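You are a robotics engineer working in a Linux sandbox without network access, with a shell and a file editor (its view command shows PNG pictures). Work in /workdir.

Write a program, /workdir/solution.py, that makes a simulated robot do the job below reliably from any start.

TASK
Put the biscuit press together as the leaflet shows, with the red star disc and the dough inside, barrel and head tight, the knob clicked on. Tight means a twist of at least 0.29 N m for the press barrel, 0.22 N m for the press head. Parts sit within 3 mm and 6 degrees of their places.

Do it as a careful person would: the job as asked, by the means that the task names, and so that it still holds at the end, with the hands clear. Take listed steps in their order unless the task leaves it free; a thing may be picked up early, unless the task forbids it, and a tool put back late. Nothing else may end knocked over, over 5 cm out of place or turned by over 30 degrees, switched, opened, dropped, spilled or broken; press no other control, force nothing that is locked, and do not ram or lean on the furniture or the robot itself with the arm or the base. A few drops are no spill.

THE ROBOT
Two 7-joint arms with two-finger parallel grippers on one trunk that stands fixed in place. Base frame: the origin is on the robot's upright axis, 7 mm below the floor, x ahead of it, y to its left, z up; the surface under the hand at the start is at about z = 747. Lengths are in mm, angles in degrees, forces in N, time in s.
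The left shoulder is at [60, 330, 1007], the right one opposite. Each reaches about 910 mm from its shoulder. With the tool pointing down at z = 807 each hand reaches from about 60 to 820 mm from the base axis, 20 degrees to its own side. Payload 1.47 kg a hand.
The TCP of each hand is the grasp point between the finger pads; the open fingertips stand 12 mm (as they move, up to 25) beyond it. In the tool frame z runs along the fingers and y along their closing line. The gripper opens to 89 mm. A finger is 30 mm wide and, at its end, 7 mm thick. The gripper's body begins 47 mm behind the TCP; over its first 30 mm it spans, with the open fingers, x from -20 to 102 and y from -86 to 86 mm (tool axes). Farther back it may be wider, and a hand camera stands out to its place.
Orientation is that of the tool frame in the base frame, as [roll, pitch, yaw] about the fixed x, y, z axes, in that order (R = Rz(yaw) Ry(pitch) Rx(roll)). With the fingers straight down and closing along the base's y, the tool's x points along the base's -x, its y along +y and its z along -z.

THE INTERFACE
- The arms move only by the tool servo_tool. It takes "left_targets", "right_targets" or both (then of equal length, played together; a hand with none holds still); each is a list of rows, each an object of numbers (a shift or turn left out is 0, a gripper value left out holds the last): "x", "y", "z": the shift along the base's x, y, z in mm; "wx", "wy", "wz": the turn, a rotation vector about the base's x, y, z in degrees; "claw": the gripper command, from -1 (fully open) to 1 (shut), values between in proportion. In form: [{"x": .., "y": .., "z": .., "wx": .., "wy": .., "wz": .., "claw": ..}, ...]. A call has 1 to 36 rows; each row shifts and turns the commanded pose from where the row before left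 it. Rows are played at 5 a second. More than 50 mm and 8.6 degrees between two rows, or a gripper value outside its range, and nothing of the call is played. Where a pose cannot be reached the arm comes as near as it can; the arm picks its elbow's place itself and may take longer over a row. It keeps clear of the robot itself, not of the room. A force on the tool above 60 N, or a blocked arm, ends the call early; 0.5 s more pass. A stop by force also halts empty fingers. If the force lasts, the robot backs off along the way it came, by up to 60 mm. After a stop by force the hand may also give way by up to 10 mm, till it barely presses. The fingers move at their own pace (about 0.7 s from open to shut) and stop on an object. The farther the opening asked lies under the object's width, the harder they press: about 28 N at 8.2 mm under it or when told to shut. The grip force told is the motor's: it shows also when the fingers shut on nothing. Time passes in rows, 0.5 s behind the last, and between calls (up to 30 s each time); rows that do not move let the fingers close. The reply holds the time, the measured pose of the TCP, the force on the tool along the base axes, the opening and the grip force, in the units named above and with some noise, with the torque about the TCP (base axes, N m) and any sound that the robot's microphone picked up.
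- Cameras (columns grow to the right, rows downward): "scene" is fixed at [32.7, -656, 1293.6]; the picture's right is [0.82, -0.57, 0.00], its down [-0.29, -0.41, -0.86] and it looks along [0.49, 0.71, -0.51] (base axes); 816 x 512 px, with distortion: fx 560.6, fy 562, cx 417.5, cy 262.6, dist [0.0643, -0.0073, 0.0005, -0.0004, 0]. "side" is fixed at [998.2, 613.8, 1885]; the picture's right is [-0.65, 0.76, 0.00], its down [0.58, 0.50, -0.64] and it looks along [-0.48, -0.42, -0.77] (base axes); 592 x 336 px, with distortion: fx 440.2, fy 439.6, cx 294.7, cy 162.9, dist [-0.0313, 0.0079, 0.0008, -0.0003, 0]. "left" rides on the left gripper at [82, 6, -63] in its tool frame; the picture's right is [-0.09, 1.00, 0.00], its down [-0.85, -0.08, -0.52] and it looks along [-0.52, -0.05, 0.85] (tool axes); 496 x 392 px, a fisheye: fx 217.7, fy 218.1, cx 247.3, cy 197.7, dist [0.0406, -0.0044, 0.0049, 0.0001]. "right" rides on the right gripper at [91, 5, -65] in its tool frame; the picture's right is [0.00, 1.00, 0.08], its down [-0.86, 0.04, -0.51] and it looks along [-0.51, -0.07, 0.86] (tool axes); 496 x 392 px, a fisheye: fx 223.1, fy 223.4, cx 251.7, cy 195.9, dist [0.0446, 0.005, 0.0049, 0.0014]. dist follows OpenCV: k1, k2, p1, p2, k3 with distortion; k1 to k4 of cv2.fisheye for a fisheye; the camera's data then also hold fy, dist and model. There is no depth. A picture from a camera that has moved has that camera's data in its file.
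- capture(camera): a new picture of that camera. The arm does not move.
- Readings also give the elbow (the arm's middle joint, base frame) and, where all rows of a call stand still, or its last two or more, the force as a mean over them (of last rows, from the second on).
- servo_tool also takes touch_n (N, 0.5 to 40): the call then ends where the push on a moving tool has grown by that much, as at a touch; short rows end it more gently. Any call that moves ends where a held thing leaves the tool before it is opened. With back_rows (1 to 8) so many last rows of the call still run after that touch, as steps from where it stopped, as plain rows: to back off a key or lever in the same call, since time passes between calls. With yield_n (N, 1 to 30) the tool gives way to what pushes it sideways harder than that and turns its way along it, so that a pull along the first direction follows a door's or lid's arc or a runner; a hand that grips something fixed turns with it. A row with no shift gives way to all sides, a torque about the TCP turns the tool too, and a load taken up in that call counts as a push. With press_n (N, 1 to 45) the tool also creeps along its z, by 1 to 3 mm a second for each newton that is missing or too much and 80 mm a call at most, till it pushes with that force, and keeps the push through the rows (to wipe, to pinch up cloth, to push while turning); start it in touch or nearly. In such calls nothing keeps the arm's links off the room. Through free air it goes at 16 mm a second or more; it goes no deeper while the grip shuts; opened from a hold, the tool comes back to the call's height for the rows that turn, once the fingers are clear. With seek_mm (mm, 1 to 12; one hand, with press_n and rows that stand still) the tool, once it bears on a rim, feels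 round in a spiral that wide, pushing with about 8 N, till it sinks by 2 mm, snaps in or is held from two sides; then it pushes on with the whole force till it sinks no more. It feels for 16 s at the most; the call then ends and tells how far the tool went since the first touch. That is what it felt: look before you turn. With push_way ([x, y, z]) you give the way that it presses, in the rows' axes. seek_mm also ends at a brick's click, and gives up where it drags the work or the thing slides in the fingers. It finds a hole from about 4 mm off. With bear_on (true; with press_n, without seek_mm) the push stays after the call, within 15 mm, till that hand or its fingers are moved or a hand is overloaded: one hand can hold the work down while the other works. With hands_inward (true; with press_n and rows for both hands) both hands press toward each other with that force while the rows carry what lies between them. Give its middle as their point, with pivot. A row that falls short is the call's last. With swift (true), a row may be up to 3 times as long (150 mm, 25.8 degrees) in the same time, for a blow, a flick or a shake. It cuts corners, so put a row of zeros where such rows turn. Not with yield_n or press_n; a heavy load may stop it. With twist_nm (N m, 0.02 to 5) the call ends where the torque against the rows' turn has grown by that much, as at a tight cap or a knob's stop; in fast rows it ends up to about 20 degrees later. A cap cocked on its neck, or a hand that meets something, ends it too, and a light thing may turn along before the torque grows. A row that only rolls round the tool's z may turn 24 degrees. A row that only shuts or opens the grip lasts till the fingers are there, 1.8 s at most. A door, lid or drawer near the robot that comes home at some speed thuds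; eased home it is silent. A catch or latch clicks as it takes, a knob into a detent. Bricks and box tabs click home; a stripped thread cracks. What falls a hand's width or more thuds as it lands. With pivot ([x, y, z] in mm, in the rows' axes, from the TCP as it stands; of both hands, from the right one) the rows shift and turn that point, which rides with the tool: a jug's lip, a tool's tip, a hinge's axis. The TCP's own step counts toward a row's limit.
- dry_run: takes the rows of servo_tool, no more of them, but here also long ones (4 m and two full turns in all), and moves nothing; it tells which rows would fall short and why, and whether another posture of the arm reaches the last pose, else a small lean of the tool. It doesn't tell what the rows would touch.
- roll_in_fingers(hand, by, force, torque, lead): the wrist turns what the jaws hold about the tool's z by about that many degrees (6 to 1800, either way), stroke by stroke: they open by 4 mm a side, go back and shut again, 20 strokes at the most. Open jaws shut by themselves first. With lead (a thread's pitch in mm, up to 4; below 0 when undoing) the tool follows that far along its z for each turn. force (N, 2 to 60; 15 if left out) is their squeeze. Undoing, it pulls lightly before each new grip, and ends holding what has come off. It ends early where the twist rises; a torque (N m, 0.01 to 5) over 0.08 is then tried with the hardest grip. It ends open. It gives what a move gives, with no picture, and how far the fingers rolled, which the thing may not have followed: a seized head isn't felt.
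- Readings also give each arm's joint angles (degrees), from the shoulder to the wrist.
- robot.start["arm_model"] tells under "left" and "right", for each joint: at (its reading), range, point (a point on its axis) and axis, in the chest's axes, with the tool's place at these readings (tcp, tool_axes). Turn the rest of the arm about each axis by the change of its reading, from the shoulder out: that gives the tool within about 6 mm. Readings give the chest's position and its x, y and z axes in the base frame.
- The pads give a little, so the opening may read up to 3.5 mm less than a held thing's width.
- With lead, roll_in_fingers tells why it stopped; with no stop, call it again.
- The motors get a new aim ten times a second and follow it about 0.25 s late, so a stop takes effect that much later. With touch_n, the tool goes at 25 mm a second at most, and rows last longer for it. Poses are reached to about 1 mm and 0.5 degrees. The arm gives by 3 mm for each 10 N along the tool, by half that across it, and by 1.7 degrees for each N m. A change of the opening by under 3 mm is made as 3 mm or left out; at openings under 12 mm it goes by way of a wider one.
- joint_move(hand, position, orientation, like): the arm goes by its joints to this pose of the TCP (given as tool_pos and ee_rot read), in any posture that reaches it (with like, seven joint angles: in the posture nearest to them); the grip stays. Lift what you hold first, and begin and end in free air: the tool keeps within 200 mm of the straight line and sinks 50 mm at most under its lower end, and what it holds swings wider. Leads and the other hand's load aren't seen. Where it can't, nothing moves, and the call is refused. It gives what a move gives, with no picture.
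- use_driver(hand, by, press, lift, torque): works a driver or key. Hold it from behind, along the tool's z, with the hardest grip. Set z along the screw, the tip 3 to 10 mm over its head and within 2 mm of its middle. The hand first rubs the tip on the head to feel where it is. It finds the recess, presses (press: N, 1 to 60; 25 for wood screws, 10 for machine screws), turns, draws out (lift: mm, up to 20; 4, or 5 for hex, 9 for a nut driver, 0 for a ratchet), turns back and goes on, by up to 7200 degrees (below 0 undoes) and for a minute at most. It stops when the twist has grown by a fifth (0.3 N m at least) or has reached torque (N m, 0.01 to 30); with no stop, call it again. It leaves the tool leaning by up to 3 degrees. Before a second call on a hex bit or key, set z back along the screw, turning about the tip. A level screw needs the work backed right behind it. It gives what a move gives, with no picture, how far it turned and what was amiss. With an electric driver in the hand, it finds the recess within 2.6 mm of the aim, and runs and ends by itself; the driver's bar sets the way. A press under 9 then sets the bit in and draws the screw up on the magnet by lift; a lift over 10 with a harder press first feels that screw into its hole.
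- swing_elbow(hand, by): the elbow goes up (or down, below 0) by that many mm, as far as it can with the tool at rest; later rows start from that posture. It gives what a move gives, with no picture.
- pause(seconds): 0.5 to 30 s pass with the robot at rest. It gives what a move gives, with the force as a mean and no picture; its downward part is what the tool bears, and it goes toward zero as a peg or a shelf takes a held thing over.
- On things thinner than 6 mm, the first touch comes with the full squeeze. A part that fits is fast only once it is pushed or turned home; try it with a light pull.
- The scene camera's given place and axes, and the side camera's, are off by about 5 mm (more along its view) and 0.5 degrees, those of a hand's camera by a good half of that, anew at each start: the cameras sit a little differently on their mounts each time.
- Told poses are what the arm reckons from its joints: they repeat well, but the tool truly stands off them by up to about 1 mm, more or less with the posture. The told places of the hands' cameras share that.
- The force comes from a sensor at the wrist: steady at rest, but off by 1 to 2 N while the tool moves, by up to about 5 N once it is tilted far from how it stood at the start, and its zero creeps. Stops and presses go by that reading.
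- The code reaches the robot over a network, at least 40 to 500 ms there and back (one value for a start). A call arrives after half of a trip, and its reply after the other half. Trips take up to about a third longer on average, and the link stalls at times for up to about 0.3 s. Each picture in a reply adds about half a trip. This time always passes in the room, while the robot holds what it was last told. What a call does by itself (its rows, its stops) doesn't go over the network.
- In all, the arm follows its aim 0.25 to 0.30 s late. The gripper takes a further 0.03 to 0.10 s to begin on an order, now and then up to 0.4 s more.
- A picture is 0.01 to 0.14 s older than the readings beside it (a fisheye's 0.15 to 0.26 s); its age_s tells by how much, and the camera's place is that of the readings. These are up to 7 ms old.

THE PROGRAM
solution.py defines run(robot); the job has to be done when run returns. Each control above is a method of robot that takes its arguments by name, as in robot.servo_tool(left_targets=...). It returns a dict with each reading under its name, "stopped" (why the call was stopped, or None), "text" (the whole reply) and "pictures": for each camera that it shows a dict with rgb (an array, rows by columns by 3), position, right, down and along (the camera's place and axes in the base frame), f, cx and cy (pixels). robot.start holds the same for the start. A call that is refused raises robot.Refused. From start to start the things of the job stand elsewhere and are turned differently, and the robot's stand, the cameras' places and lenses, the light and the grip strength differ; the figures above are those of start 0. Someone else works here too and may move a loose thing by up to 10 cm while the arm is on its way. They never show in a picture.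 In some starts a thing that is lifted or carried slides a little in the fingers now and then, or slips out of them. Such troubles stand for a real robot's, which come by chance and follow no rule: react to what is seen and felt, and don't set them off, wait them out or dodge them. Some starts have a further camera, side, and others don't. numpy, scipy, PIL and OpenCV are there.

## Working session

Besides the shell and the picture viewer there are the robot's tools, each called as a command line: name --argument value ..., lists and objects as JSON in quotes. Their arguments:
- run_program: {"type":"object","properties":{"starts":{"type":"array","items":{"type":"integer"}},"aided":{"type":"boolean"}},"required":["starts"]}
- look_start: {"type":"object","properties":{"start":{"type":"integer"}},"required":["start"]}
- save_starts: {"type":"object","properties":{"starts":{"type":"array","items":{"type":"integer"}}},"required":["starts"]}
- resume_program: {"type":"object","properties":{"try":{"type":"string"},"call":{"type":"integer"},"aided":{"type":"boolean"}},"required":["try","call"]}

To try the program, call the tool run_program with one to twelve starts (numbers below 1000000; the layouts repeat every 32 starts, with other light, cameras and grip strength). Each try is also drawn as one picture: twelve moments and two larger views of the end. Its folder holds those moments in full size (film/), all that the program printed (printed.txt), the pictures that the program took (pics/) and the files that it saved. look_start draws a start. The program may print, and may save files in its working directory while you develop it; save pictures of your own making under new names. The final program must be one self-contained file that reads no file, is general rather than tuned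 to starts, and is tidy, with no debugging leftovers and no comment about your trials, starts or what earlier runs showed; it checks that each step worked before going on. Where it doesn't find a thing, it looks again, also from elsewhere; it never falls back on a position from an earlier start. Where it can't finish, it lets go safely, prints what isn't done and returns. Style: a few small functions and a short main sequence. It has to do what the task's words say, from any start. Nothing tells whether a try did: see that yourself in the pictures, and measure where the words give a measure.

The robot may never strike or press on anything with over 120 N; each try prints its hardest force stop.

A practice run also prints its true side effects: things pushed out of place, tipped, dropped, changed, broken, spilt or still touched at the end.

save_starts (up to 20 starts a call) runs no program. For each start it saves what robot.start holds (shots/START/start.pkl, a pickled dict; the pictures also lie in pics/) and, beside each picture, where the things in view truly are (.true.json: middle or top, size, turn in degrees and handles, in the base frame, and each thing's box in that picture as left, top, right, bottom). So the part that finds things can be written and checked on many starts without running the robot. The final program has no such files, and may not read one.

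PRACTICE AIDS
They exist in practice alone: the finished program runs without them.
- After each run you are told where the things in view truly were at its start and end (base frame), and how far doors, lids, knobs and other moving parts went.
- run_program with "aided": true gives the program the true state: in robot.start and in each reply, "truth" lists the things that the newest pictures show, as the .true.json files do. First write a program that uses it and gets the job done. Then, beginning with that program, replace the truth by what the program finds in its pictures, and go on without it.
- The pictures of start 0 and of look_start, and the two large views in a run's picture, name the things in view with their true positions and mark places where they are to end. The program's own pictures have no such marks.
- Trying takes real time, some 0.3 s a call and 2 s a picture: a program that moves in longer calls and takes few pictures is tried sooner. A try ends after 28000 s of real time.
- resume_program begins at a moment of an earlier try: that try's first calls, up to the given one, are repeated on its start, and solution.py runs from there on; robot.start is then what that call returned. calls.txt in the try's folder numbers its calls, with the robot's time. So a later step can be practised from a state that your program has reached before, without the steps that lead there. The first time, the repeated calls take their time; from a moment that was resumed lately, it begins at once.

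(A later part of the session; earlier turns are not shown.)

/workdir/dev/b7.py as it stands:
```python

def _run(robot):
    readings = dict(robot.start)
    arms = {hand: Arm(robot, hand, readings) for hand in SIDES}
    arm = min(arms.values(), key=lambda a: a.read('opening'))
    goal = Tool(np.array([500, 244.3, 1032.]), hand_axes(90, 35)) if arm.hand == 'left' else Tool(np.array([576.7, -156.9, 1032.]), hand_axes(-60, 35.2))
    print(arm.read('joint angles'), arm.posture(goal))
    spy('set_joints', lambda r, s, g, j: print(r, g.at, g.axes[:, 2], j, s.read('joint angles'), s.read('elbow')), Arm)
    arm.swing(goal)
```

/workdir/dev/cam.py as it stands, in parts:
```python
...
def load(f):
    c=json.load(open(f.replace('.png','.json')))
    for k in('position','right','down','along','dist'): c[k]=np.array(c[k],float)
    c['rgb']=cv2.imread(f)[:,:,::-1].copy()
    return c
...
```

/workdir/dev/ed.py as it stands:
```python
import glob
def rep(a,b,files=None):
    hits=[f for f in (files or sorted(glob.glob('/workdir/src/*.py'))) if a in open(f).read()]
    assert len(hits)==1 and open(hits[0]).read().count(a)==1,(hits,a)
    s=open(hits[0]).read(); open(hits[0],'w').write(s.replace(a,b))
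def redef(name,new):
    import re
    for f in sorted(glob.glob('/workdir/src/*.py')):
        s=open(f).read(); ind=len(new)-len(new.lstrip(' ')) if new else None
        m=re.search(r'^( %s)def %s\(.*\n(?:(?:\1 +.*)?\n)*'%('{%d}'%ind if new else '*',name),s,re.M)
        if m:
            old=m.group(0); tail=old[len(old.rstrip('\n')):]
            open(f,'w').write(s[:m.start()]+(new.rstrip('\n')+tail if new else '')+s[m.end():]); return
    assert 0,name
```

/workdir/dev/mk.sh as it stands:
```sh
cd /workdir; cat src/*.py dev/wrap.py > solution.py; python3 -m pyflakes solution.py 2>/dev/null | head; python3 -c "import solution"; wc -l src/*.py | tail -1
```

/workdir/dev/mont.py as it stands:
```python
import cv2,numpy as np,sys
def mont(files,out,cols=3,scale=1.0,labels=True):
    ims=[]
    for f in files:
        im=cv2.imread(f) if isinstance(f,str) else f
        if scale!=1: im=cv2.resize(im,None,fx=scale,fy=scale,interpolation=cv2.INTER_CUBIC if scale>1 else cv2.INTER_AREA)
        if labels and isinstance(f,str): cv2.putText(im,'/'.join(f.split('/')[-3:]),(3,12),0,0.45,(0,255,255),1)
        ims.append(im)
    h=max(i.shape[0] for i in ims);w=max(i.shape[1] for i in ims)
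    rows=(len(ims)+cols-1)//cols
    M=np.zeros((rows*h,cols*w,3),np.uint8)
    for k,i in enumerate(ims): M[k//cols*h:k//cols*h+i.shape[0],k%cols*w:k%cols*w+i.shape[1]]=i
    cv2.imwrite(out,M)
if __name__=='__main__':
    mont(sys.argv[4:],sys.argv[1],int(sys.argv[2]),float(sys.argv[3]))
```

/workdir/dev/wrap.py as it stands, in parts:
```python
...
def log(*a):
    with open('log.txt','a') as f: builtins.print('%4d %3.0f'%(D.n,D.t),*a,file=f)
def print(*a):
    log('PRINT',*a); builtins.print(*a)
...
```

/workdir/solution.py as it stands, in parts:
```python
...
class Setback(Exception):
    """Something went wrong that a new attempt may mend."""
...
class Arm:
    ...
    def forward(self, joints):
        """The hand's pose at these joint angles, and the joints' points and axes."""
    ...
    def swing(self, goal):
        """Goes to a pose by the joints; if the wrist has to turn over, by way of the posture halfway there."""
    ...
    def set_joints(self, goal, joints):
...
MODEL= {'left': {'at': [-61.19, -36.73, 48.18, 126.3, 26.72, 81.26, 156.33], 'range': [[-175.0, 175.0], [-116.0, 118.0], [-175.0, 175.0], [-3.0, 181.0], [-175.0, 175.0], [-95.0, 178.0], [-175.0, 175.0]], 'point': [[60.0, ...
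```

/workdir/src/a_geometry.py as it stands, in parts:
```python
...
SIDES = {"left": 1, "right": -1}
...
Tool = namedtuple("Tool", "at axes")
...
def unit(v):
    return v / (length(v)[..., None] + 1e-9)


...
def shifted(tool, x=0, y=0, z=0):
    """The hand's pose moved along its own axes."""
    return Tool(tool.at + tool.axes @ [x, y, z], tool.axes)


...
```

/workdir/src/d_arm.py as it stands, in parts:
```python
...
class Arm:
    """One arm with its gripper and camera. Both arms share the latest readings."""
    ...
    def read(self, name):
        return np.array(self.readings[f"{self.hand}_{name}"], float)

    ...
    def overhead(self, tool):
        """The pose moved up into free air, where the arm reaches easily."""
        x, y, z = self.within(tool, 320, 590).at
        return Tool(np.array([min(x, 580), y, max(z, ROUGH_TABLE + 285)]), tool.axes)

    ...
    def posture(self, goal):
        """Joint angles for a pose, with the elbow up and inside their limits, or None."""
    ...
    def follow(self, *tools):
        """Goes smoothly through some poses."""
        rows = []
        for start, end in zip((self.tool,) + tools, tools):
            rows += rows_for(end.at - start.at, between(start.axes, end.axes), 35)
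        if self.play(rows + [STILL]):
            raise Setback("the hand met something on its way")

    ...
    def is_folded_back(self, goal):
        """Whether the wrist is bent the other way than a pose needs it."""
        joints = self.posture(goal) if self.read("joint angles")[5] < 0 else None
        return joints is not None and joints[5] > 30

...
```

```bash
cd /workdir && awk '$1>=248 && $1<=269' runs/056_start57/log.txt | cut -c1-190; cd dev; cat > t12.py <<'E'
from lib import *
exec(''.join(open('/workdir/src/%s.py'%n).read() for n in('c_scene','d_arm','e_steps')))
class R: start=pickle.load(open('/workdir/shots/0/start.pkl','rb'))
rd=dict(R.start); A={h:Arm(R,h,rd) for h in SIDES}
import re
for f in sorted(glob.glob('/workdir/runs/05[0-6]_*/log.txt')):
    L=open(f).read().splitlines(); last=None
    for l in L:
        if 'choose plan_grasp' in l: last=l
        if 'grip True' in l and last:
            v=[np.array(x.split(),float) for x in re.findall(r'\[([^\]]*)\]',last)]; n=last.split()[0]; last=None
            if v[2][2]<-.9: continue
            z=unit(v[2]); y=unit(np.cross(z,v[1])); t=Tool(v[0],np.c_[np.cross(y,z),y,z]); a=A['left' if v[0][1]>(-170 if 42<v[3][1]<48 else 0) else 'right']
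            P=[a.posture(x) for x in (a.overhead(shifted(t,z=-100)),t)]
            if any(p is None or p[5]<35 for p in P): print(f[14:25],n,a.hand[0],v[0],z,*[None if p is None else p.round() for p in P])
E
python t12.py
```

```text
 249 564   SEARCH head 4 0.68 [ 674.7 -310.7  750.7] [-0.3  0.3 -1.3] tilt 179/180
 249 564 ===== head 1
 249 564   choose plan_grasp cost 13.1 [ 666.3 -313.2  769.2] x [0.5 0.2 0.8] z [ 0.8  0.2 -0.6] [69. 53.] gaps [ 1.3  7.3 12.1]
 259 587   see pick head s 0.77 oc 0.00 d [1.3 0.6 0.2] err [ 1.1  0.8 -1.1] tilt 180/180
 259 587   choose plan_grasp cost 12.3 [ 667.9 -312.4  769.5] x [0.6 0.1 0.8] z [ 0.8  0.2 -0.6] [69. 53.] gaps [ 1.8  8.5 12.7]
 265 596   see pick head s 0.77 oc 0.00 d [-0.8 -0.5  2.5] err [0.3 0.3 1.4] tilt 180/180
 266 601   feel False  short [ 0.1 -0.1  0.1]
 267 603   grip True 53.0 52.8 27.9
 268 605   choose <genexpr> cost 10.5 [ 634.3 -152.   778.6] x [ 0.4 -0.7 -0.6] z [-0.3  0.5 -0.8] [65.8] gaps [ 9.1 11.2 19.4]
 268 605   choose <genexpr> cost 11.9 [ 659.3 -152.   778.6] x [ 0.4 -0.7 -0.6] z [-0.3  0.5 -0.8] [65.8] gaps [11.2 11.8 19.2]
 268 605   choose <genexpr> cost 11.7 [ 684.3 -327.   778.6] x [ 0.4 -0.7 -0.6] z [-0.3  0.5 -0.8] [65.8] gaps [ 5.7 11.2 19.4]
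 268 605   choose <genexpr> cost 14.8 [ 700.  -254.5  778.6] x [-0.  -0.8 -0.6] z [ 0.   0.6 -0.8] [65.8] gaps [11.2 19.2 30. ]
 268 605   choose <genexpr> cost 14.1 [ 700.  -279.5  778.6] x [-0.  -0.8 -0.6] z [ 0.   0.6 -0.8] [65.8] gaps [11.2 23.5 30. ]
 268 605   choose <genexpr> cost 13.9 [ 709.3 -227.   778.6] x [ 0.4 -0.7 -0.6] z [-0.3  0.5 -0.8] [65.8] gaps [11.2 21.3 27.8]
 269 613      servo right [636.8, -221.0, 834.1] F [-0.2, 0.2, -1.4]  {'right hand out of reach, approached as far as the arm can': 'row 11 (row 11: joint 1 at its end (1 is at the shoulder)
050_start64 203 l [542.3 238.3 782.1] [ 0.6  0.1 -0.8] [ 18. -26.   0. 144. -32.  32.  56.] [   9.   17.   -0.  133. -120.   13.  140.]
050_start64 349 l [307.6 344.7 781.8] [-0.4 -0.3 -0.9] [ -17.  -14.    0.  120.   10.  101. -162.] None
050_start68 178 l [363.5 471.9 793. ] [-0.   0.5 -0.9] [  3. -31.   0. 139. -30.  76. 107.] [-14.  -5.   0. 158. -59.  33. 133.]
050_start68 219 l [484.8 231.1 779.9] [ 0.3 -0.6 -0.8] [-13. -25.  -0. 139.  44.  63. -94.] [   3.   12.   -0.  143.   86.   34. -136.]
050_start69 159 l [541.  244.8 778.2] [ 0.6  0.1 -0.8] [ 17. -26.   0. 144. -32.  31.  54.] [   8.   18.   -0.  133. -123.   13.  141.]
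050_start73 223 l [510.6 253.5 765.3] [ 0.6 -0.3 -0.8] [  2. -25.  -0. 145.  36.  27. -55.] [  10.   16.   -0.  139.  140.   17. -157.]
050_start73 498 l [522.8 267.9 765.2] [ 0.3 -0.5 -0.8] [-14. -18.   0. 132.  40.  61. -93.] [   0.   18.    0.  136.   81.   31. -134.]
051_start75 183 l [356.3 465.3 782. ] [ 0.6 -0.  -0.8] [-51. -28.  -0. 143.  39.  47. -74.] [ 58. -57. -90. 174.  49. -41. -99.]
051_start82 178 l [557.7 385.5 780.9] [ 0.7 -0.1 -0.7] [-10. -22.  -0. 145.  45.  18. -57.] [  -7.   18.   -0.  134.  146.   19. -158.]
051_start82 222 l [547.6 373.5 785.1] [ 0.6 -0.1 -0.8] [-10. -25.  -0. 145.  26.  27. -38.] [  -2.   17.    0.  132.  131.    9. -138.]
051_start82 265 l [535.6 389.9 784.7] [ 0.6 -0.1 -0.8] [-13. -26.  -0. 145.  29.  29. -43.] [  -4.   16.   -0.  135.  128.   11. -138.]
051_start82 478 r [ 455.8 -169.4  769. ] [ 0.2 -0.3 -0.9] [ 38. -11.  -0. 120. -23.  74.  95.] [ 29.  15.  -0. 137. -42.  34. 115.]
051_start86 210 l [580.1 273.4 783.7] [ 0.6  0.2 -0.8] [ 15. -22.   0. 141. -38.  34.  58.] [   6.   21.   -0.  129. -109.   15.  127.]
051_start88 202 l [668.2 274.8 788.1] [-0.3  0.6 -0.7] [ 22.  26.  -0.  77. -29. 110. 134.] None
052_start67 175 l [709.9 437.9 771. ] [ 0.4 -0.3 -0.9] [-24.   0.   0. 112.  31.  56. -79.] [-13.  42.   0.  96.  47.  31. -92.]
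052_start80 223 l [712.5 210.3 795.1] [ 0.4  0.2 -0.9] [ 22.  -1.  -0. 115. -25.  51.  56.] [ 13.  39.  -0.  98. -38.  27.  66.]
052_start87 386 l [653.  198.7 781.7] [ 0.6  0.1 -0.8] [ 19.  -8.   0. 128. -34.  31.  51.] [ 29.  34. -22. 113. -84.   2. 105.]
052_start90 179 l [676.  333.6 766.1] [ 0.3 -0.4 -0.9] [-15.  -1.   0. 113.  31.  60. -83.] [  -5.   37.    0.  104.   50.   33. -101.]
052_start91 157 l [624.9 122.1 795.9] [ 0.4 -0.2 -0.9] [ 19.  -3.   0. 120.   6.  38. -11.] [ 19.  28.   3. 121.  16.   5. -21.]
052_start91 200 l [428.9  94.3 779.9] [ 0.6 -0.  -0.8] [ 50. -28.   0. 143. -39.  46.  73.] [  35.   10.    0.  144. -106.   21.  136.]
052_start94 368 l [452.9 106.3 786.1] [ 0.6 -0.  -0.8] [ 44. -28.   0. 143. -38.  43.  62.] [  30.   11.    0.  142. -107.   19.  128.]
054_start71 178 l [587.5 347.4 793.9] [ 0.2  0.4 -0.9] [ 13.  -0.  -0. 111. -28.  66.  87.] [  4.  22.  -0. 122. -47.  34. 107.]
054_start74 175 l [618.2 235.7 787.1] [ 0.6 -0.  -0.8] [ 12. -16.   0. 138. -18.  23.  26.] [ 25.  28. -10. 134.  19. -18.  -2.]
054_start84 178 l [477.1 306.7 775.6] [ 0.6  0.2 -0.8] [ 16. -26.   0. 144. -38.  35.  59.] [   3.    9.    0.  147. -130.   18.  147.]
054_start93 214 l [496.4 160.3 790.4] [ 0.2 -0.6 -0.8] [ -1. -19.   0. 134.  43.  60. -90.] [  13.   14.    0.  137.   80.   32. -127.]
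055_start66 142 r [ 549.4 -125.7  772.1] [ 0.7  0.4 -0.6] [ 31. -15.  -3. 141.  72.   1. -75.] [ 17.  39.   0. 143. -13. -55.  -1.]
056_start57 259 r [ 667.9 -312.4  769.5] [ 0.8  0.2 -0.6] [  4. -14.  -0. 139.  79.   8. -82.] [ -9.  45.   3. 126. -23. -45.   5.]
056_start84 110 r [ 594.  -342.4  775.4] [-0.6 -0.2 -0.8] [  5.  27.  -0.  72. -10. 119. 166.] None
056_start84 634 r [ 326.5 -172.4  777.1] [ 0.4 -0.  -0.9] [ 49. -30.   0. 140. -22.  55.  59.] [-37. -19.  64. 170. -67.  -7.  96.]
```

```bash
cd /workdir/dev && cat > p13.py <<'E'
from ed import *
redef("swing",'''    def swing(self, goal):
        """Goes to a pose by the joints: in one go or, if the arm has to unwind, in stages."""
        joints = self.posture(goal)
        stages = [] if joints is None else np.linspace(self.read("joint angles"), joints, 7)[1:-1].tolist()
        while not self.set_joints(goal, joints):
            if not stages:
                raise Setback("the arm found no way there")
            stage = np.array(stages.pop(0))
            at, axes = self.forward(stage)[0]
            self.set_joints(Tool(np.r_[at[:2], max(at[2], goal.at[2])], axes), stage)
''')
E
python p13.py; cd ..; cat > dev/mk7.sh <<'X'
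cd /workdir; cat src/*.py dev/wrap.py dev/b7.py | sed 's/self.lens = (robot.start\["pictures"\].*/self.lens = np.array([90,0,-66.])/; s/robot.start\["arm_model"\]\[hand\]/MODEL[hand]/' > solution.py; python - <<'E' >> /workdir/solution.py
import pickle,numpy as np
s=pickle.load(open('/workdir/shots/0/start.pkl','rb'))
print('MODEL=',{h:{k:np.array(v).tolist() for k,v in s['arm_model'][h].items()} for h in ('left','right')})
E
X
sh dev/mk7.sh
```

```text
(no output)
```

resume_program --try "056_start84" --call 162

```text
start 84: the program ran to its end; ended at 382 s after 11 calls; force stops 0; side effects: press foot is still touched; picture: runs/059_start84/film.png
truly, at the start (base frame, mm): press foot ring middle [531.0, 170.0, 756.0], turned 99.0 degrees; star disc middle [430.0, 431.0, 774.0], turned 78.0 degrees; sealing ring middle [520.0, 417.0, 772.0], turned -72.0 degrees; dough log middle [392.0, 297.0, 768.0], turned -59.0 degrees; plunger middle [505.0, -109.0, 808.0], turned 96.0 degrees; stop collar middle [664.0, -130.0, 750.0], turned 40.0 degrees; press barrel middle [509.0, 315.0, 764.0], turned -164.0 degrees; press head middle [346.0, -163.0, 766.0], turned -139.0 degrees; plunger knob middle [604.0, -315.0, 756.0], turned -91.0 degrees; diamond disc middle [445.0, 377.0, 774.0], turned -72.0 degrees; plunger stand middle [474.0, -168.0, 755.0], turned -87.0 degrees; flower disc middle [409.0, 485.0, 774.0], turned -72.0 degrees; disc stand middle [510.0, 458.0, 757.0], turned -72.0 degrees
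truly, at the end (base frame, mm): press foot ring middle [729.0, 292.0, 1021.0], turned -145.0 degrees; star disc middle [430.0, 431.0, 774.0], turned 78.0 degrees; sealing ring middle [520.0, 417.0, 772.0], turned -72.0 degrees; dough log middle [392.0, 297.0, 768.0], turned -59.0 degrees; plunger middle [505.0, -109.0, 808.0], turned 96.0 degrees; stop collar middle [664.0, -130.0, 750.0], turned 40.0 degrees; press barrel middle [509.0, 315.0, 764.0], turned -164.0 degrees; press head middle [346.0, -163.0, 766.0], turned -139.0 degrees; plunger knob middle [521.0, -319.0, 756.0], turned 54.0 degrees; biscuit press leaflet middle [842.0, 96.0, 875.0], turned -93.0 degrees; diamond disc middle [445.0, 377.0, 774.0], turned -72.0 degrees; disc stand middle [510.0, 458.0, 757.0], turned -72.0 degrees; plunger stand middle [474.0, -168.0, 755.0], turned -87.0 degrees; flower disc middle [409.0, 485.0, 774.0], turned -72.0 degrees
[-51.5  51.1  87.   81.7 159.7 -75.7 -63.1] [ -5.8  -5.7   0.  117.7  36.2  75.3  72.5]
False [ 500.   244.3 1032. ] [-0.  -0.6 -0.8] [ -5.8  -5.7   0.  117.7  36.2  75.3  72.5] [-51.5  51.1  87.   81.7 159.7 -75.7 -63.1] [ 243.8  477.3 1188.9]
True [ 616.2  272.5 1032. ] [ 0.4 -0.2 -0.9] [-43.9  41.6  72.5  87.7 139.1 -50.5 -40.5] [-41.1  41.9  76.2  76.1 140.1 -61.8 -42.9] [ 248.1  426.  1217.1]
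False [ 500.   244.3 1032. ] [-0.  -0.6 -0.8] [ -5.8  -5.7   0.  117.7  36.2  75.3  72.5] [-41.1  41.9  76.2  76.1 140.1 -61.8 -42.9] [ 248.1  426.  1217.1]
True [ 713.3  295.6 1032. ] [ 0.8 -0.1 -0.6] [-36.3  32.2  58.   93.7 118.5 -25.4 -17.9] [-40.   35.7  67.4  86.2 120.6 -34.6 -25. ] [ 235.1  413.1 1232.9]
False [ 500.   244.3 1032. ] [-0.  -0.6 -0.8] [ -5.8  -5.7   0.  117.7  36.2  75.3  72.5] [-40.   35.7  67.4  86.2 120.6 -34.6 -25. ] [ 235.1  413.1 1232.9]
False [ 754.8  266.9 1045.9] [ 0.8 -0.3 -0.4] [-28.6  22.7  43.5  99.7  97.9  -0.2   4.7] [-40.   35.7  67.4  86.2 120.6 -34.6 -25. ] [ 235.1  413.1 1232.9]
False [ 500.   244.3 1032. ] [-0.  -0.6 -0.8] [ -5.8  -5.7   0.  117.7  36.2  75.3  72.5] [-40.   35.7  67.4  86.2 120.6 -34.6 -25. ] [ 235.1  413.1 1232.9]
False [ 724.8  216.9 1074.1] [ 0.7 -0.6 -0.4] [-21.   13.2  29.  105.7  77.3  25.   27.3] [-40.   35.7  67.4  86.2 120.6 -34.6 -25. ] [ 235.1  413.1 1232.9]
False [ 500.   244.3 1032. ] [-0.  -0.6 -0.8] [ -5.8  -5.7   0.  117.7  36.2  75.3  72.5] [-40.   35.7  67.4  86.2 120.6 -34.6 -25. ] [ 235.1  413.1 1232.9]
False [ 633.8  202.2 1058.9] [ 0.4 -0.7 -0.6] [-13.4   3.7  14.5 111.7  56.7  50.2  49.9] [-40.   35.7  67.4  86.2 120.6 -34.6 -25. ] [ 235.1  413.1 1232.9]
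False [ 500.   244.3 1032. ] [-0.  -0.6 -0.8] [ -5.8  -5.7   0.  117.7  36.2  75.3  72.5] [-40.   35.7  67.4  86.2 120.6 -34.6 -25. ] [ 235.1  413.1 1232.9]
CRASH <run_path>.Setback: the arm found no way there
```

resume_program --try "056_start57" --call 270

```text
start 57: the program ran to its end; ended at 623 s after 11 calls; force stops 0; side effects: press head is still touched; picture: runs/060_start57/film.png
truly, at the start (base frame, mm): press foot ring middle [407.0, -39.0, 757.0], turned 74.0 degrees; star disc middle [456.0, 386.0, 774.0], turned 40.0 degrees; sealing ring middle [524.0, 317.0, 773.0], turned -104.0 degrees; dough log middle [611.0, 390.0, 785.0], turned -144.0 degrees; plunger middle [440.0, -265.0, 808.0], turned 130.0 degrees; stop collar middle [632.0, -355.0, 752.0], turned -52.0 degrees; press barrel middle [708.0, 378.0, 775.0], turned -68.0 degrees; press head middle [594.0, -238.0, 767.0], turned -6.0 degrees; plunger knob middle [370.0, -310.0, 773.0], turned 30.0 degrees; plunger stand middle [502.0, -261.0, 756.0], turned -101.0 degrees; diamond disc middle [442.0, 327.0, 774.0], turned -104.0 degrees; flower disc middle [469.0, 439.0, 774.0], turned -104.0 degrees; disc stand middle [540.0, 363.0, 759.0], turned -104.0 degrees
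truly, at the end (base frame, mm): press foot ring middle [550.0, -111.0, 757.0], turned 39.0 degrees; star disc middle [456.0, 386.0, 774.0], turned 40.0 degrees; sealing ring middle [524.0, 317.0, 773.0], turned -104.0 degrees; dough log middle [611.0, 390.0, 785.0], turned -144.0 degrees; plunger middle [440.0, -265.0, 808.0], turned 130.0 degrees; stop collar middle [632.0, -355.0, 752.0], turned -52.0 degrees; press barrel middle [708.0, 378.0, 775.0], turned -68.0 degrees; press head middle [678.0, -443.0, 1510.0], turned 136.0 degrees; plunger knob middle [370.0, -310.0, 773.0], turned 30.0 degrees; diamond disc middle [442.0, 327.0, 774.0], turned -104.0 degrees; flower disc middle [469.0, 439.0, 774.0], turned -104.0 degrees; disc stand middle [540.0, 363.0, 759.0], turned -104.0 degrees
[ 175.4  -54.2 -119.1   43.8  128.9  -95.  -122.1] [ 4.6 23.7  0.  79.  31.4 93.5 62. ]
False [ 576.7 -156.9 1032. ] [-0.3  0.5 -0.8] [ 4.6 23.7  0.  79.  31.4 93.5 62. ] [ 175.4  -54.2 -119.1   43.8  128.9  -95.  -122.1] [ 315.1 -304.  1158.1]
True [ 705.5 -372.7 1211.7] [ 0.8 -0.  -0.6] [146.9 -41.2 -99.2  49.7 112.7 -63.6 -91.4] [147.  -43.2 -95.   49.2 108.2 -65.5 -90.9] [ 258.8 -397.  1217.9]
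False [ 576.7 -156.9 1032. ] [-0.3  0.5 -0.8] [ 4.6 23.7  0.  79.  31.4 93.5 62. ] [147.  -43.2 -95.   49.2 108.2 -65.5 -90.9] [ 258.8 -397.  1217.9]
True [ 661.3 -451.6 1508.2] [ 1.  -0.1  0.2] [118.5 -28.2 -79.4  55.5  96.4 -32.2 -60.7] [118.5 -27.9 -80.   55.8  96.3 -31.9 -60.1] [ 167.1 -419.  1270.1]
False [ 576.7 -156.9 1032. ] [-0.3  0.5 -0.8] [ 4.6 23.7  0.  79.  31.4 93.5 62. ] [118.5 -27.9 -80.   55.8  96.3 -31.9 -60.1] [ 167.1 -419.  1270.1]
False [ 552.5 -309.9 1690.6] [0.8 0.3 0.6] [ 90.  -15.2 -59.5  61.4  80.2  -0.8 -30.1] [118.5 -27.9 -80.   55.8  96.3 -31.9 -60.1] [ 167.1 -419.  1270.1]
False [ 576.7 -156.9 1032. ] [-0.3  0.5 -0.8] [ 4.6 23.7  0.  79.  31.4 93.5 62. ] [118.5 -27.9 -80.   55.8  96.3 -31.9 -60.1] [ 167.1 -419.  1270.1]
False [ 567.5  -83.6 1594.6] [0.6 0.7 0.2] [ 61.5  -2.3 -39.7  67.3  63.9  30.7   0.6] [118.5 -27.9 -80.   55.8  96.3 -31.9 -60.1] [ 167.1 -419.  1270.1]
False [ 576.7 -156.9 1032. ] [-0.3  0.5 -0.8] [ 4.6 23.7  0.  79.  31.4 93.5 62. ] [118.5 -27.9 -80.   55.8  96.3 -31.9 -60.1] [ 167.1 -419.  1270.1]
False [ 636.4  -33.3 1293.7] [ 0.4  0.7 -0.6] [ 33.1  10.7 -19.8  73.2  47.7  62.1  31.3] [118.5 -27.9 -80.   55.8  96.3 -31.9 -60.1] [ 167.1 -419.  1270.1]
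False [ 576.7 -156.9 1032. ] [-0.3  0.5 -0.8] [ 4.6 23.7  0.  79.  31.4 93.5 62. ] [118.5 -27.9 -80.   55.8  96.3 -31.9 -60.1] [ 167.1 -419.  1270.1]
CRASH <run_path>.Setback: the arm found no way there
```

```bash
cd /workdir/dev && cat > p14.py <<'E'
from ed import *
redef("swing",'''    def swing(self, goal):
        """Goes to a pose by the joints: in one go or, if the arm has to unwind, in stages."""
        if self.is_folded_back(goal):
            now = self.read("joint angles")
            self.follow(*(self.forward(np.r_[now[:5], bend, now[6]])[0] for bend in np.arange(now[5], 45, 7)))
        joints = self.posture(goal)
        stages = [] if joints is None else list(np.linspace(self.read("joint angles"), joints, 6)[1:-1])
        while not self.set_joints(goal, joints):
            if not stages:
                raise Setback("the arm found no way there")
            at, axes = self.forward(stages[0])[0]
            self.set_joints(Tool(np.r_[at[:2], max(at[2], goal.at[2])], axes), stages.pop(0))
''')
E
python p14.py; cd ..; sh dev/mk7.sh
```

```text
(no output)
```

resume_program --try "056_start84" --call 162

```text
start 84: the program ran to its end; ended at 384 s after 2 calls; force stops 0; side effects: press foot is still touched; picture: runs/061_start84/film.png
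truly, at the start (base frame, mm): press foot ring middle [531.0, 170.0, 756.0], turned 99.0 degrees; star disc middle [430.0, 431.0, 774.0], turned 78.0 degrees; sealing ring middle [520.0, 417.0, 772.0], turned -72.0 degrees; dough log middle [392.0, 297.0, 768.0], turned -59.0 degrees; plunger middle [505.0, -109.0, 808.0], turned 96.0 degrees; stop collar middle [664.0, -130.0, 750.0], turned 40.0 degrees; press barrel middle [509.0, 315.0, 764.0], turned -164.0 degrees; press head middle [346.0, -163.0, 766.0], turned -139.0 degrees; plunger knob middle [604.0, -315.0, 756.0], turned -91.0 degrees; diamond disc middle [445.0, 377.0, 774.0], turned -72.0 degrees; plunger stand middle [474.0, -168.0, 755.0], turned -87.0 degrees; flower disc middle [409.0, 485.0, 774.0], turned -72.0 degrees; disc stand middle [510.0, 458.0, 757.0], turned -72.0 degrees
truly, at the end (base frame, mm): press foot ring middle [500.0, 231.0, 1017.0], turned 178.0 degrees; star disc middle [430.0, 431.0, 774.0], turned 78.0 degrees; sealing ring middle [520.0, 417.0, 772.0], turned -72.0 degrees; dough log middle [392.0, 297.0, 768.0], turned -59.0 degrees; plunger middle [505.0, -109.0, 808.0], turned 96.0 degrees; stop collar middle [664.0, -130.0, 750.0], turned 40.0 degrees; press barrel middle [509.0, 315.0, 764.0], turned -164.0 degrees; press head middle [346.0, -163.0, 766.0], turned -139.0 degrees; plunger knob middle [521.0, -319.0, 756.0], turned 54.0 degrees; diamond disc middle [445.0, 377.0, 774.0], turned -72.0 degrees; disc stand middle [510.0, 458.0, 757.0], turned -72.0 degrees; flower disc middle [409.0, 485.0, 774.0], turned -72.0 degrees; plunger stand middle [474.0, -168.0, 755.0], turned -87.0 degrees; biscuit press leaflet middle [842.0, 96.0, 875.0], turned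 -93.0 degrees
[-51.5  51.1  87.   81.7 159.7 -75.7 -63.1] [ -5.8  -5.7   0.  117.7  36.2  75.3  72.5]
True [ 500.   244.3 1032. ] [-0.  -0.6 -0.8] [ -5.8  -5.7   0.  117.7  36.2  75.3  72.5] [-11.6  -5.8   5.5 117.6  36.7  75.7  71.8] [  83.1  330.1 1303.9]
```

resume_program --try "056_start57" --call 270

```text
start 57: the program ran to its end; ended at 633 s after 8 calls; force stops 0; side effects: press head is still touched; picture: runs/062_start57/film.png
truly, at the start (base frame, mm): press foot ring middle [407.0, -39.0, 757.0], turned 74.0 degrees; star disc middle [456.0, 386.0, 774.0], turned 40.0 degrees; sealing ring middle [524.0, 317.0, 773.0], turned -104.0 degrees; dough log middle [611.0, 390.0, 785.0], turned -144.0 degrees; plunger middle [440.0, -265.0, 808.0], turned 130.0 degrees; stop collar middle [632.0, -355.0, 752.0], turned -52.0 degrees; press barrel middle [708.0, 378.0, 775.0], turned -68.0 degrees; press head middle [594.0, -238.0, 767.0], turned -6.0 degrees; plunger knob middle [370.0, -310.0, 773.0], turned 30.0 degrees; plunger stand middle [502.0, -261.0, 756.0], turned -101.0 degrees; diamond disc middle [442.0, 327.0, 774.0], turned -104.0 degrees; flower disc middle [469.0, 439.0, 774.0], turned -104.0 degrees; disc stand middle [540.0, 363.0, 759.0], turned -104.0 degrees
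truly, at the end (base frame, mm): press foot ring middle [550.0, -111.0, 757.0], turned 39.0 degrees; star disc middle [456.0, 386.0, 774.0], turned 40.0 degrees; sealing ring middle [524.0, 317.0, 773.0], turned -104.0 degrees; dough log middle [611.0, 390.0, 785.0], turned -144.0 degrees; plunger middle [440.0, -265.0, 808.0], turned 130.0 degrees; stop collar middle [632.0, -355.0, 752.0], turned -52.0 degrees; press barrel middle [708.0, 378.0, 775.0], turned -68.0 degrees; press head middle [569.0, -141.0, 1025.0], turned 30.0 degrees; plunger knob middle [370.0, -310.0, 773.0], turned 30.0 degrees; plunger stand middle [502.0, -261.0, 756.0], turned -101.0 degrees; diamond disc middle [442.0, 327.0, 774.0], turned -104.0 degrees; flower disc middle [469.0, 439.0, 774.0], turned -104.0 degrees; disc stand middle [540.0, 363.0, 759.0], turned -104.0 degrees; biscuit press leaflet middle [860.0, 65.0, 877.0], turned -92.0 degrees
[ 175.4  -54.2 -119.1   43.8  128.9  -95.  -122.1] [ 4.6 23.7  0.  79.  31.4 93.5 62. ]
False [ 576.7 -156.9 1032. ] [-0.3  0.5 -0.8] [ 4.6 23.7  0.  79.  31.4 93.5 62. ] [ 173.8  -58.6 -106.7   42.4  120.1   33.9 -125.4] [ 321.8 -308.  1146.9]
True [ 614.9 -263.  1659.7] [0.1 0.4 0.9] [140.  -42.1 -85.4  49.7 102.4  45.8 -87.9] [140.6 -43.1 -84.   49.2 100.1  45.1 -87.7] [ 245.  -413.9 1225. ]
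False [ 576.7 -156.9 1032. ] [-0.3  0.5 -0.8] [ 4.6 23.7  0.  79.  31.4 93.5 62. ] [140.6 -43.1 -84.   49.2 100.1  45.1 -87.7] [ 245.  -413.9 1225. ]
True [ 383.5 -189.3 1736.3] [-0.1  0.8  0.6] [106.1 -25.7 -64.   57.1  84.6  57.7 -50.4] [106.  -25.5 -64.3  57.1  84.7  58.  -50.4] [ 133.9 -419.1 1281. ]
False [ 576.7 -156.9 1032. ] [-0.3  0.5 -0.8] [ 4.6 23.7  0.  79.  31.4 93.5 62. ] [106.  -25.5 -64.3  57.1  84.7  58.  -50.4] [ 133.9 -419.1 1281. ]
True [ 378.5   -0.3 1586.6] [-0.  1. -0.] [ 72.3  -9.2 -42.7  64.4  66.9  69.7 -13. ] [ 73.8  -9.2 -44.   64.   66.5  69.7 -12.8] [  92.  -349.9 1301.9]
True [ 576.7 -156.9 1032. ] [-0.3  0.5 -0.8] [ 4.6 23.7  0.  79.  31.4 93.5 62. ] [ 4.5 23.8  0.2 78.9 31.4 93.5 62.1] [ 225.8 -316.8 1254.1]
```

```bash
cd /workdir
sh dev/mk.sh && cp -r src dev/src_063
```

```text
 1431 total
```

run_program --starts '[84,78,81,92,89,116,99,96]' --aided true

```text
start 84: the program ran to its end; ended at 1634 s after 835 calls; force stops 0; side effects: none; picture: runs/063_start84/film.png
truly, at the start (base frame, mm): press foot ring middle [531.0, 170.0, 756.0], turned 99.0 degrees; star disc middle [430.0, 431.0, 774.0], turned 78.0 degrees; sealing ring middle [520.0, 417.0, 772.0], turned -72.0 degrees; dough log middle [392.0, 297.0, 768.0], turned -59.0 degrees; plunger middle [505.0, -109.0, 808.0], turned 96.0 degrees; stop collar middle [664.0, -130.0, 750.0], turned 40.0 degrees; press barrel middle [509.0, 315.0, 764.0], turned -164.0 degrees; press head middle [346.0, -163.0, 766.0], turned -139.0 degrees; plunger knob middle [604.0, -315.0, 756.0], turned -91.0 degrees; diamond disc middle [445.0, 377.0, 774.0], turned -72.0 degrees; plunger stand middle [474.0, -168.0, 755.0], turned -87.0 degrees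; flower disc middle [409.0, 485.0, 774.0], turned -72.0 degrees; disc stand middle [510.0, 458.0, 757.0], turned -72.0 degrees
truly, at the end (base frame, mm): press foot ring middle [436.0, 0.0, 756.0], turned 99.0 degrees; star disc middle [435.0, -1.0, 755.0], turned 178.0 degrees; sealing ring middle [436.0, -1.0, 758.0], turned -99.0 degrees; dough log middle [435.0, 0.0, 783.0], turned -50.0 degrees; plunger middle [436.0, 0.0, 859.0], turned 93.0 degrees; stop collar middle [436.0, 0.0, 874.0], turned -7.0 degrees; press barrel middle [436.0, 0.0, 810.0], turned 123.0 degrees; press head middle [436.0, 0.0, 857.0], turned -86.0 degrees; plunger knob middle [436.0, 0.0, 913.0], turned -87.0 degrees; diamond disc middle [445.0, 377.0, 774.0], turned -72.0 degrees; flower disc middle [409.0, 485.0, 774.0], turned -72.0 degrees; disc stand middle [510.0, 458.0, 757.0], turned -72.0 degrees; plunger stand middle [474.0, -168.0, 755.0], turned -87.0 degrees
the star disc: it slipped from the fingers
put the star disc in: it was not in its place
put the star disc in: the fingers did not get round it
put the star disc in: the fingers did not get round it
The barrel took a twist of 0.48 N m.
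the dough: it slipped from the fingers
put the dough in: it was not in its place
The head took a twist of 0.41 N m.
set the knob on: it was laid down to be taken by its top
The press is put together.

start 78: the program ran to its end; ended at 1123 s after 709 calls; force stops 0; side effects: none; picture: runs/063_start78/film.png
truly, at the start (base frame, mm): press foot ring middle [468.0, -63.0, 758.0], turned 126.0 degrees; star disc middle [315.0, 280.0, 776.0], turned 89.0 degrees; sealing ring middle [395.0, 235.0, 774.0], turned -64.0 degrees; dough log middle [478.0, 411.0, 771.0], turned -104.0 degrees; plunger middle [421.0, -226.0, 810.0], turned 132.0 degrees; stop collar middle [538.0, -244.0, 767.0], turned 104.0 degrees; press barrel middle [528.0, 232.0, 782.0], turned 89.0 degrees; press head middle [417.0, -319.0, 768.0], turned 76.0 degrees; plunger knob middle [268.0, -354.0, 758.0], turned -68.0 degrees; plunger stand middle [415.0, -265.0, 757.0], turned -104.0 degrees; diamond disc middle [317.0, 222.0, 776.0], turned -90.0 degrees; disc stand middle [405.0, 279.0, 760.0], turned -90.0 degrees; flower disc middle [317.0, 336.0, 776.0], turned -90.0 degrees; biscuit press leaflet middle [721.0, 73.0, 877.0], turned -91.0 degrees
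truly, at the end (base frame, mm): press foot ring middle [467.0, -76.0, 758.0], turned 121.0 degrees; star disc middle [468.0, -76.0, 757.0], turned 79.0 degrees; sealing ring middle [468.0, -77.0, 761.0], turned -91.0 degrees; dough log middle [467.0, -77.0, 785.0], turned -103.0 degrees; plunger middle [467.0, -75.0, 862.0], turned 137.0 degrees; stop collar middle [467.0, -76.0, 876.0], turned 95.0 degrees; press barrel middle [467.0, -76.0, 813.0], turned 96.0 degrees; press head middle [467.0, -76.0, 860.0], turned 95.0 degrees; plunger knob middle [467.0, -75.0, 916.0], turned -38.0 degrees; flower disc middle [317.0, 336.0, 776.0], turned -90.0 degrees; disc stand middle [405.0, 279.0, 760.0], turned -90.0 degrees; diamond disc middle [317.0, 222.0, 776.0], turned -90.0 degrees; plunger stand middle [415.0, -265.0, 757.0], turned -104.0 degrees
The barrel took a twist of 0.46 N m.
the plunger: it slipped from the fingers
put the plunger in: it was not in its place
The head took a twist of 0.40 N m.
The press is put together.

start 81: the program ran to its end; ended at 1480 s after 887 calls; force stops 0; side effects: none; picture: runs/063_start81/film.png
truly, at the start (base frame, mm): press foot ring middle [420.0, 63.0, 745.0], turned -116.0 degrees; star disc middle [391.0, 263.0, 762.0], turned -98.0 degrees; sealing ring middle [467.0, 211.0, 760.0], turned -104.0 degrees; dough log middle [567.0, 253.0, 774.0], turned -62.0 degrees; plunger middle [319.0, -222.0, 783.0], turned -77.0 degrees; stop collar middle [499.0, -363.0, 754.0], turned -32.0 degrees; press barrel middle [510.0, 324.0, 769.0], turned 16.0 degrees; press head middle [285.0, -367.0, 752.0], turned 139.0 degrees; plunger knob middle [421.0, -297.0, 761.0], turned -161.0 degrees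; diamond disc middle [391.0, 205.0, 762.0], turned -93.0 degrees; flower disc middle [397.0, 320.0, 762.0], turned -93.0 degrees; disc stand middle [479.0, 258.0, 746.0], turned -93.0 degrees; plunger stand middle [425.0, -367.0, 744.0], turned -90.0 degrees; biscuit press leaflet middle [742.0, -58.0, 864.0], turned -95.0 degrees
truly, at the end (base frame, mm): press foot ring middle [421.0, 54.0, 745.0], turned -122.0 degrees; star disc middle [421.0, 54.0, 744.0], turned -100.0 degrees; sealing ring middle [421.0, 55.0, 748.0], turned -92.0 degrees; dough log middle [420.0, 54.0, 773.0], turned -54.0 degrees; plunger middle [421.0, 53.0, 851.0], turned -73.0 degrees; stop collar middle [421.0, 54.0, 866.0], turned -119.0 degrees; press barrel middle [421.0, 54.0, 801.0], turned -65.0 degrees; press head middle [421.0, 54.0, 850.0], turned -36.0 degrees; plunger knob middle [421.0, 53.0, 907.0], turned -155.0 degrees; flower disc middle [397.0, 320.0, 762.0], turned -93.0 degrees; plunger stand middle [425.0, -367.0, 744.0], turned -90.0 degrees; diamond disc middle [391.0, 205.0, 762.0], turned -93.0 degrees; disc stand middle [479.0, 258.0, 746.0], turned -93.0 degrees
The barrel took a twist of 0.44 N m.
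set the head on: it was not where it had been
set the head on: it was not where it had been
set the head on: it was not where it had been
set the head on: it was not where it had been
The head took a twist of 0.34 N m.
put the collar on: it was not where it had been
The press is put together.

start 92: the program ran to its end; ended at 1397 s after 780 calls; force stops 0; side effects: none; picture: runs/063_start92/film.png
truly, at the start (base frame, mm): press foot ring middle [580.0, 101.0, 758.0], turned 14.0 degrees; star disc middle [362.0, 321.0, 774.0], turned 125.0 degrees; sealing ring middle [457.0, 311.0, 773.0], turned 115.0 degrees; dough log middle [444.0, 199.0, 771.0], turned 16.0 degrees; plunger middle [513.0, -291.0, 809.0], turned 168.0 degrees; stop collar middle [407.0, -277.0, 767.0], turned 50.0 degrees; press barrel middle [518.0, 400.0, 782.0], turned -152.0 degrees; press head middle [651.0, -329.0, 753.0], turned 2.0 degrees; plunger knob middle [570.0, -187.0, 758.0], turned 47.0 degrees; diamond disc middle [383.0, 270.0, 774.0], turned -67.0 degrees; disc stand middle [442.0, 357.0, 759.0], turned -67.0 degrees; flower disc middle [338.0, 375.0, 774.0], turned -67.0 degrees; plunger stand middle [477.0, -299.0, 757.0], turned -98.0 degrees; biscuit press leaflet middle [815.0, 7.0, 878.0], turned -95.0 degrees
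truly, at the end (base frame, mm): press foot ring middle [442.0, -4.0, 758.0], turned 9.0 degrees; star disc middle [442.0, -5.0, 757.0], turned 90.0 degrees; sealing ring middle [442.0, -4.0, 761.0], turned 94.0 degrees; dough log middle [443.0, -4.0, 785.0], turned 23.0 degrees; plunger middle [442.0, -4.0, 860.0], turned 166.0 degrees; stop collar middle [442.0, -4.0, 874.0], turned 52.0 degrees; press barrel middle [442.0, -4.0, 812.0], turned 46.0 degrees; press head middle [442.0, -4.0, 858.0], turned -165.0 degrees; plunger knob middle [442.0, -4.0, 913.0], turned 62.0 degrees; flower disc middle [338.0, 375.0, 774.0], turned -67.0 degrees; diamond disc middle [383.0, 270.0, 774.0], turned -67.0 degrees; disc stand middle [442.0, 357.0, 759.0], turned -67.0 degrees; plunger stand middle [477.0, -299.0, 757.0], turned -98.0 degrees
set the barrel on: its other end has to go down
set the barrel on: it was not where it had been
The barrel took a twist of 0.48 N m.
The head took a twist of 0.39 N m.
The press is put together.

start 89: the program ran to its end; ended at 1209 s after 694 calls; force stops 0; side effects: none; picture: runs/063_start89/film.png
truly, at the start (base frame, mm): press foot ring middle [407.0, -39.0, 757.0], turned 74.0 degrees; star disc middle [456.0, 386.0, 774.0], turned 40.0 degrees; sealing ring middle [524.0, 317.0, 773.0], turned -104.0 degrees; dough log middle [611.0, 390.0, 785.0], turned -144.0 degrees; plunger middle [440.0, -265.0, 808.0], turned 130.0 degrees; stop collar middle [632.0, -355.0, 752.0], turned -52.0 degrees; press barrel middle [713.0, 375.0, 774.0], turned -50.0 degrees; press head middle [594.0, -238.0, 767.0], turned -6.0 degrees; plunger knob middle [370.0, -310.0, 773.0], turned 30.0 degrees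; plunger stand middle [502.0, -261.0, 756.0], turned -101.0 degrees; diamond disc middle [442.0, 327.0, 774.0], turned -104.0 degrees; disc stand middle [540.0, 363.0, 759.0], turned -104.0 degrees; flower disc middle [469.0, 439.0, 774.0], turned -104.0 degrees
truly, at the end (base frame, mm): press foot ring middle [407.0, -45.0, 757.0], turned 74.0 degrees; star disc middle [406.0, -46.0, 757.0], turned 35.0 degrees; sealing ring middle [406.0, -46.0, 760.0], turned -109.0 degrees; dough log middle [406.0, -45.0, 784.0], turned -140.0 degrees; plunger middle [408.0, -45.0, 859.0], turned 130.0 degrees; stop collar middle [408.0, -45.0, 873.0], turned -113.0 degrees; press barrel middle [407.0, -45.0, 811.0], turned 150.0 degrees; press head middle [407.0, -45.0, 857.0], turned 65.0 degrees; plunger knob middle [408.0, -45.0, 912.0], turned 31.0 degrees; diamond disc middle [442.0, 327.0, 774.0], turned -104.0 degrees; flower disc middle [469.0, 439.0, 774.0], turned -104.0 degrees; disc stand middle [540.0, 363.0, 759.0], turned -104.0 degrees; plunger stand middle [502.0, -261.0, 756.0], turned -101.0 degrees
set the barrel on: its other end has to go down
The barrel took a twist of 0.45 N m.
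The head took a twist of 0.36 N m.
The press is put together.

start 116: the program ran to its end; ended at 1315 s after 786 calls; force stops 0; side effects: none; picture: runs/063_start116/film.png
truly, at the start (base frame, mm): press foot ring middle [531.0, 170.0, 756.0], turned 99.0 degrees; star disc middle [430.0, 431.0, 774.0], turned 78.0 degrees; sealing ring middle [520.0, 417.0, 772.0], turned -72.0 degrees; dough log middle [392.0, 297.0, 768.0], turned -59.0 degrees; plunger middle [505.0, -109.0, 808.0], turned 96.0 degrees; stop collar middle [664.0, -130.0, 750.0], turned 40.0 degrees; press barrel middle [509.0, 315.0, 764.0], turned -164.0 degrees; press head middle [346.0, -163.0, 766.0], turned -139.0 degrees; plunger knob middle [596.0, -279.0, 758.0], turned 119.0 degrees; plunger stand middle [474.0, -168.0, 755.0], turned -87.0 degrees; diamond disc middle [445.0, 377.0, 774.0], turned -72.0 degrees; flower disc middle [409.0, 485.0, 774.0], turned -72.0 degrees; disc stand middle [510.0, 458.0, 757.0], turned -72.0 degrees
truly, at the end (base frame, mm): press foot ring middle [428.0, -1.0, 756.0], turned 95.0 degrees; star disc middle [429.0, -1.0, 755.0], turned 60.0 degrees; sealing ring middle [428.0, -1.0, 758.0], turned -97.0 degrees; dough log middle [429.0, -1.0, 783.0], turned -33.0 degrees; plunger middle [429.0, -1.0, 859.0], turned 89.0 degrees; stop collar middle [429.0, -1.0, 874.0], turned -15.0 degrees; press barrel middle [428.0, -1.0, 810.0], turned 116.0 degrees; press head middle [428.0, -1.0, 857.0], turned -90.0 degrees; plunger knob middle [429.0, -1.0, 913.0], turned -84.0 degrees; diamond disc middle [445.0, 377.0, 774.0], turned -72.0 degrees; flower disc middle [409.0, 485.0, 774.0], turned -72.0 degrees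; disc stand middle [510.0, 458.0, 757.0], turned -72.0 degrees; plunger stand middle [474.0, -168.0, 755.0], turned -87.0 degrees
The barrel took a twist of 0.44 N m.
the dough: it slipped from the fingers
put the dough in: it was not in its place
The head took a twist of 0.37 N m.
set the knob on: it did not go in
The press is put together.

start 99: the program ran to its end; ended at 1324 s after 776 calls; force stops 0; side effects: none; picture: runs/063_start99/film.png
truly, at the start (base frame, mm): press foot ring middle [677.0, 10.0, 747.0], turned 2.0 degrees; star disc middle [517.0, 354.0, 764.0], turned -124.0 degrees; sealing ring middle [571.0, 278.0, 763.0], turned -111.0 degrees; dough log middle [572.0, 372.0, 775.0], turned 15.0 degrees; plunger middle [797.0, -183.0, 746.0], turned 72.0 degrees; stop collar middle [433.0, -298.0, 741.0], turned -68.0 degrees; press barrel middle [719.0, 429.0, 756.0], turned -41.0 degrees; press head middle [578.0, -294.0, 742.0], turned -42.0 degrees; plunger knob middle [512.0, -170.0, 762.0], turned -100.0 degrees; diamond disc middle [491.0, 299.0, 764.0], turned -111.0 degrees; disc stand middle [594.0, 322.0, 749.0], turned -111.0 degrees; flower disc middle [534.0, 409.0, 764.0], turned -111.0 degrees; plunger stand middle [576.0, -158.0, 746.0], turned -91.0 degrees
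truly, at the end (base frame, mm): press foot ring middle [525.0, -20.0, 747.0], turned -51.0 degrees; star disc middle [526.0, -20.0, 747.0], turned -103.0 degrees; sealing ring middle [526.0, -20.0, 750.0], turned -108.0 degrees; dough log middle [526.0, -21.0, 773.0], turned 24.0 degrees; plunger middle [525.0, -19.0, 848.0], turned -119.0 degrees; stop collar middle [525.0, -20.0, 862.0], turned -65.0 degrees; press barrel middle [525.0, -20.0, 800.0], turned 113.0 degrees; press head middle [525.0, -20.0, 846.0], turned 19.0 degrees; plunger knob middle [525.0, -19.0, 900.0], turned -108.0 degrees; diamond disc middle [491.0, 299.0, 764.0], turned -111.0 degrees; flower disc middle [534.0, 409.0, 764.0], turned -111.0 degrees; disc stand middle [594.0, 322.0, 749.0], turned -111.0 degrees; plunger stand middle [576.0, -158.0, 746.0], turned -91.0 degrees
set the barrel on: its other end has to go down
The barrel took a twist of 0.53 N m.
put the plunger in: it was laid down to be taken by its top
The head took a twist of 0.35 N m.
hold the rod: the fingers did not get round it
The press is put together.

start 96: the program ran to its end; ended at 1614 s after 1083 calls; force stops 0; side effects: none; picture: runs/063_start96/film.png
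truly, at the start (base frame, mm): press foot ring middle [552.0, 163.0, 760.0], turned 147.0 degrees; star disc middle [404.0, 450.0, 777.0], turned 91.0 degrees; sealing ring middle [473.0, 385.0, 776.0], turned 90.0 degrees; dough log middle [295.0, 335.0, 764.0], turned 128.0 degrees; plunger middle [422.0, -217.0, 813.0], turned 36.0 degrees; stop collar middle [537.0, -320.0, 770.0], turned -61.0 degrees; press barrel middle [565.0, 269.0, 769.0], turned 105.0 degrees; press head middle [454.0, -103.0, 755.0], turned -13.0 degrees; plunger knob middle [362.0, -323.0, 761.0], turned 165.0 degrees; plunger stand middle [436.0, -228.0, 759.0], turned -106.0 degrees; diamond disc middle [391.0, 392.0, 777.0], turned -105.0 degrees; disc stand middle [492.0, 427.0, 761.0], turned -105.0 degrees; flower disc middle [423.0, 508.0, 777.0], turned -105.0 degrees; biscuit press leaflet middle [753.0, -5.0, 879.0], turned -91.0 degrees
truly, at the end (base frame, mm): press foot ring middle [425.0, -1.0, 760.0], turned 143.0 degrees; star disc middle [424.0, -1.0, 760.0], turned 86.0 degrees; sealing ring middle [424.0, 0.0, 763.0], turned 141.0 degrees; dough log middle [423.0, 0.0, 788.0], turned 32.0 degrees; plunger middle [425.0, -1.0, 865.0], turned 25.0 degrees; stop collar middle [425.0, -1.0, 880.0], turned -62.0 degrees; press barrel middle [425.0, -1.0, 816.0], turned 8.0 degrees; press head middle [425.0, -1.0, 864.0], turned -53.0 degrees; plunger knob middle [425.0, -1.0, 920.0], turned -132.0 degrees; diamond disc middle [391.0, 392.0, 777.0], turned -105.0 degrees; flower disc middle [423.0, 508.0, 777.0], turned -105.0 degrees; disc stand middle [492.0, 427.0, 761.0], turned -105.0 degrees; plunger stand middle [436.0, -228.0, 759.0], turned -106.0 degrees
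the sealing ring: it slipped from the fingers
put the sealing ring in: it was not in its place
the sealing ring: it slipped from the fingers
put the sealing ring in: it was not in its place
put the sealing ring in: the fingers did not get round it
put the sealing ring in: the fingers did not get round it
the sealing ring: it slipped from the fingers
put the sealing ring in: it was not in its place
put the sealing ring in: the fingers did not get round it
put the sealing ring in: it was not in its place
The barrel took a twist of 0.49 N m.
The head took a twist of 0.35 N m.
the collar: it slipped from the fingers
put the collar on: it was not in its place
the knob: it slipped from the fingers
set the knob on: it was not in its place
The press is put together.
```

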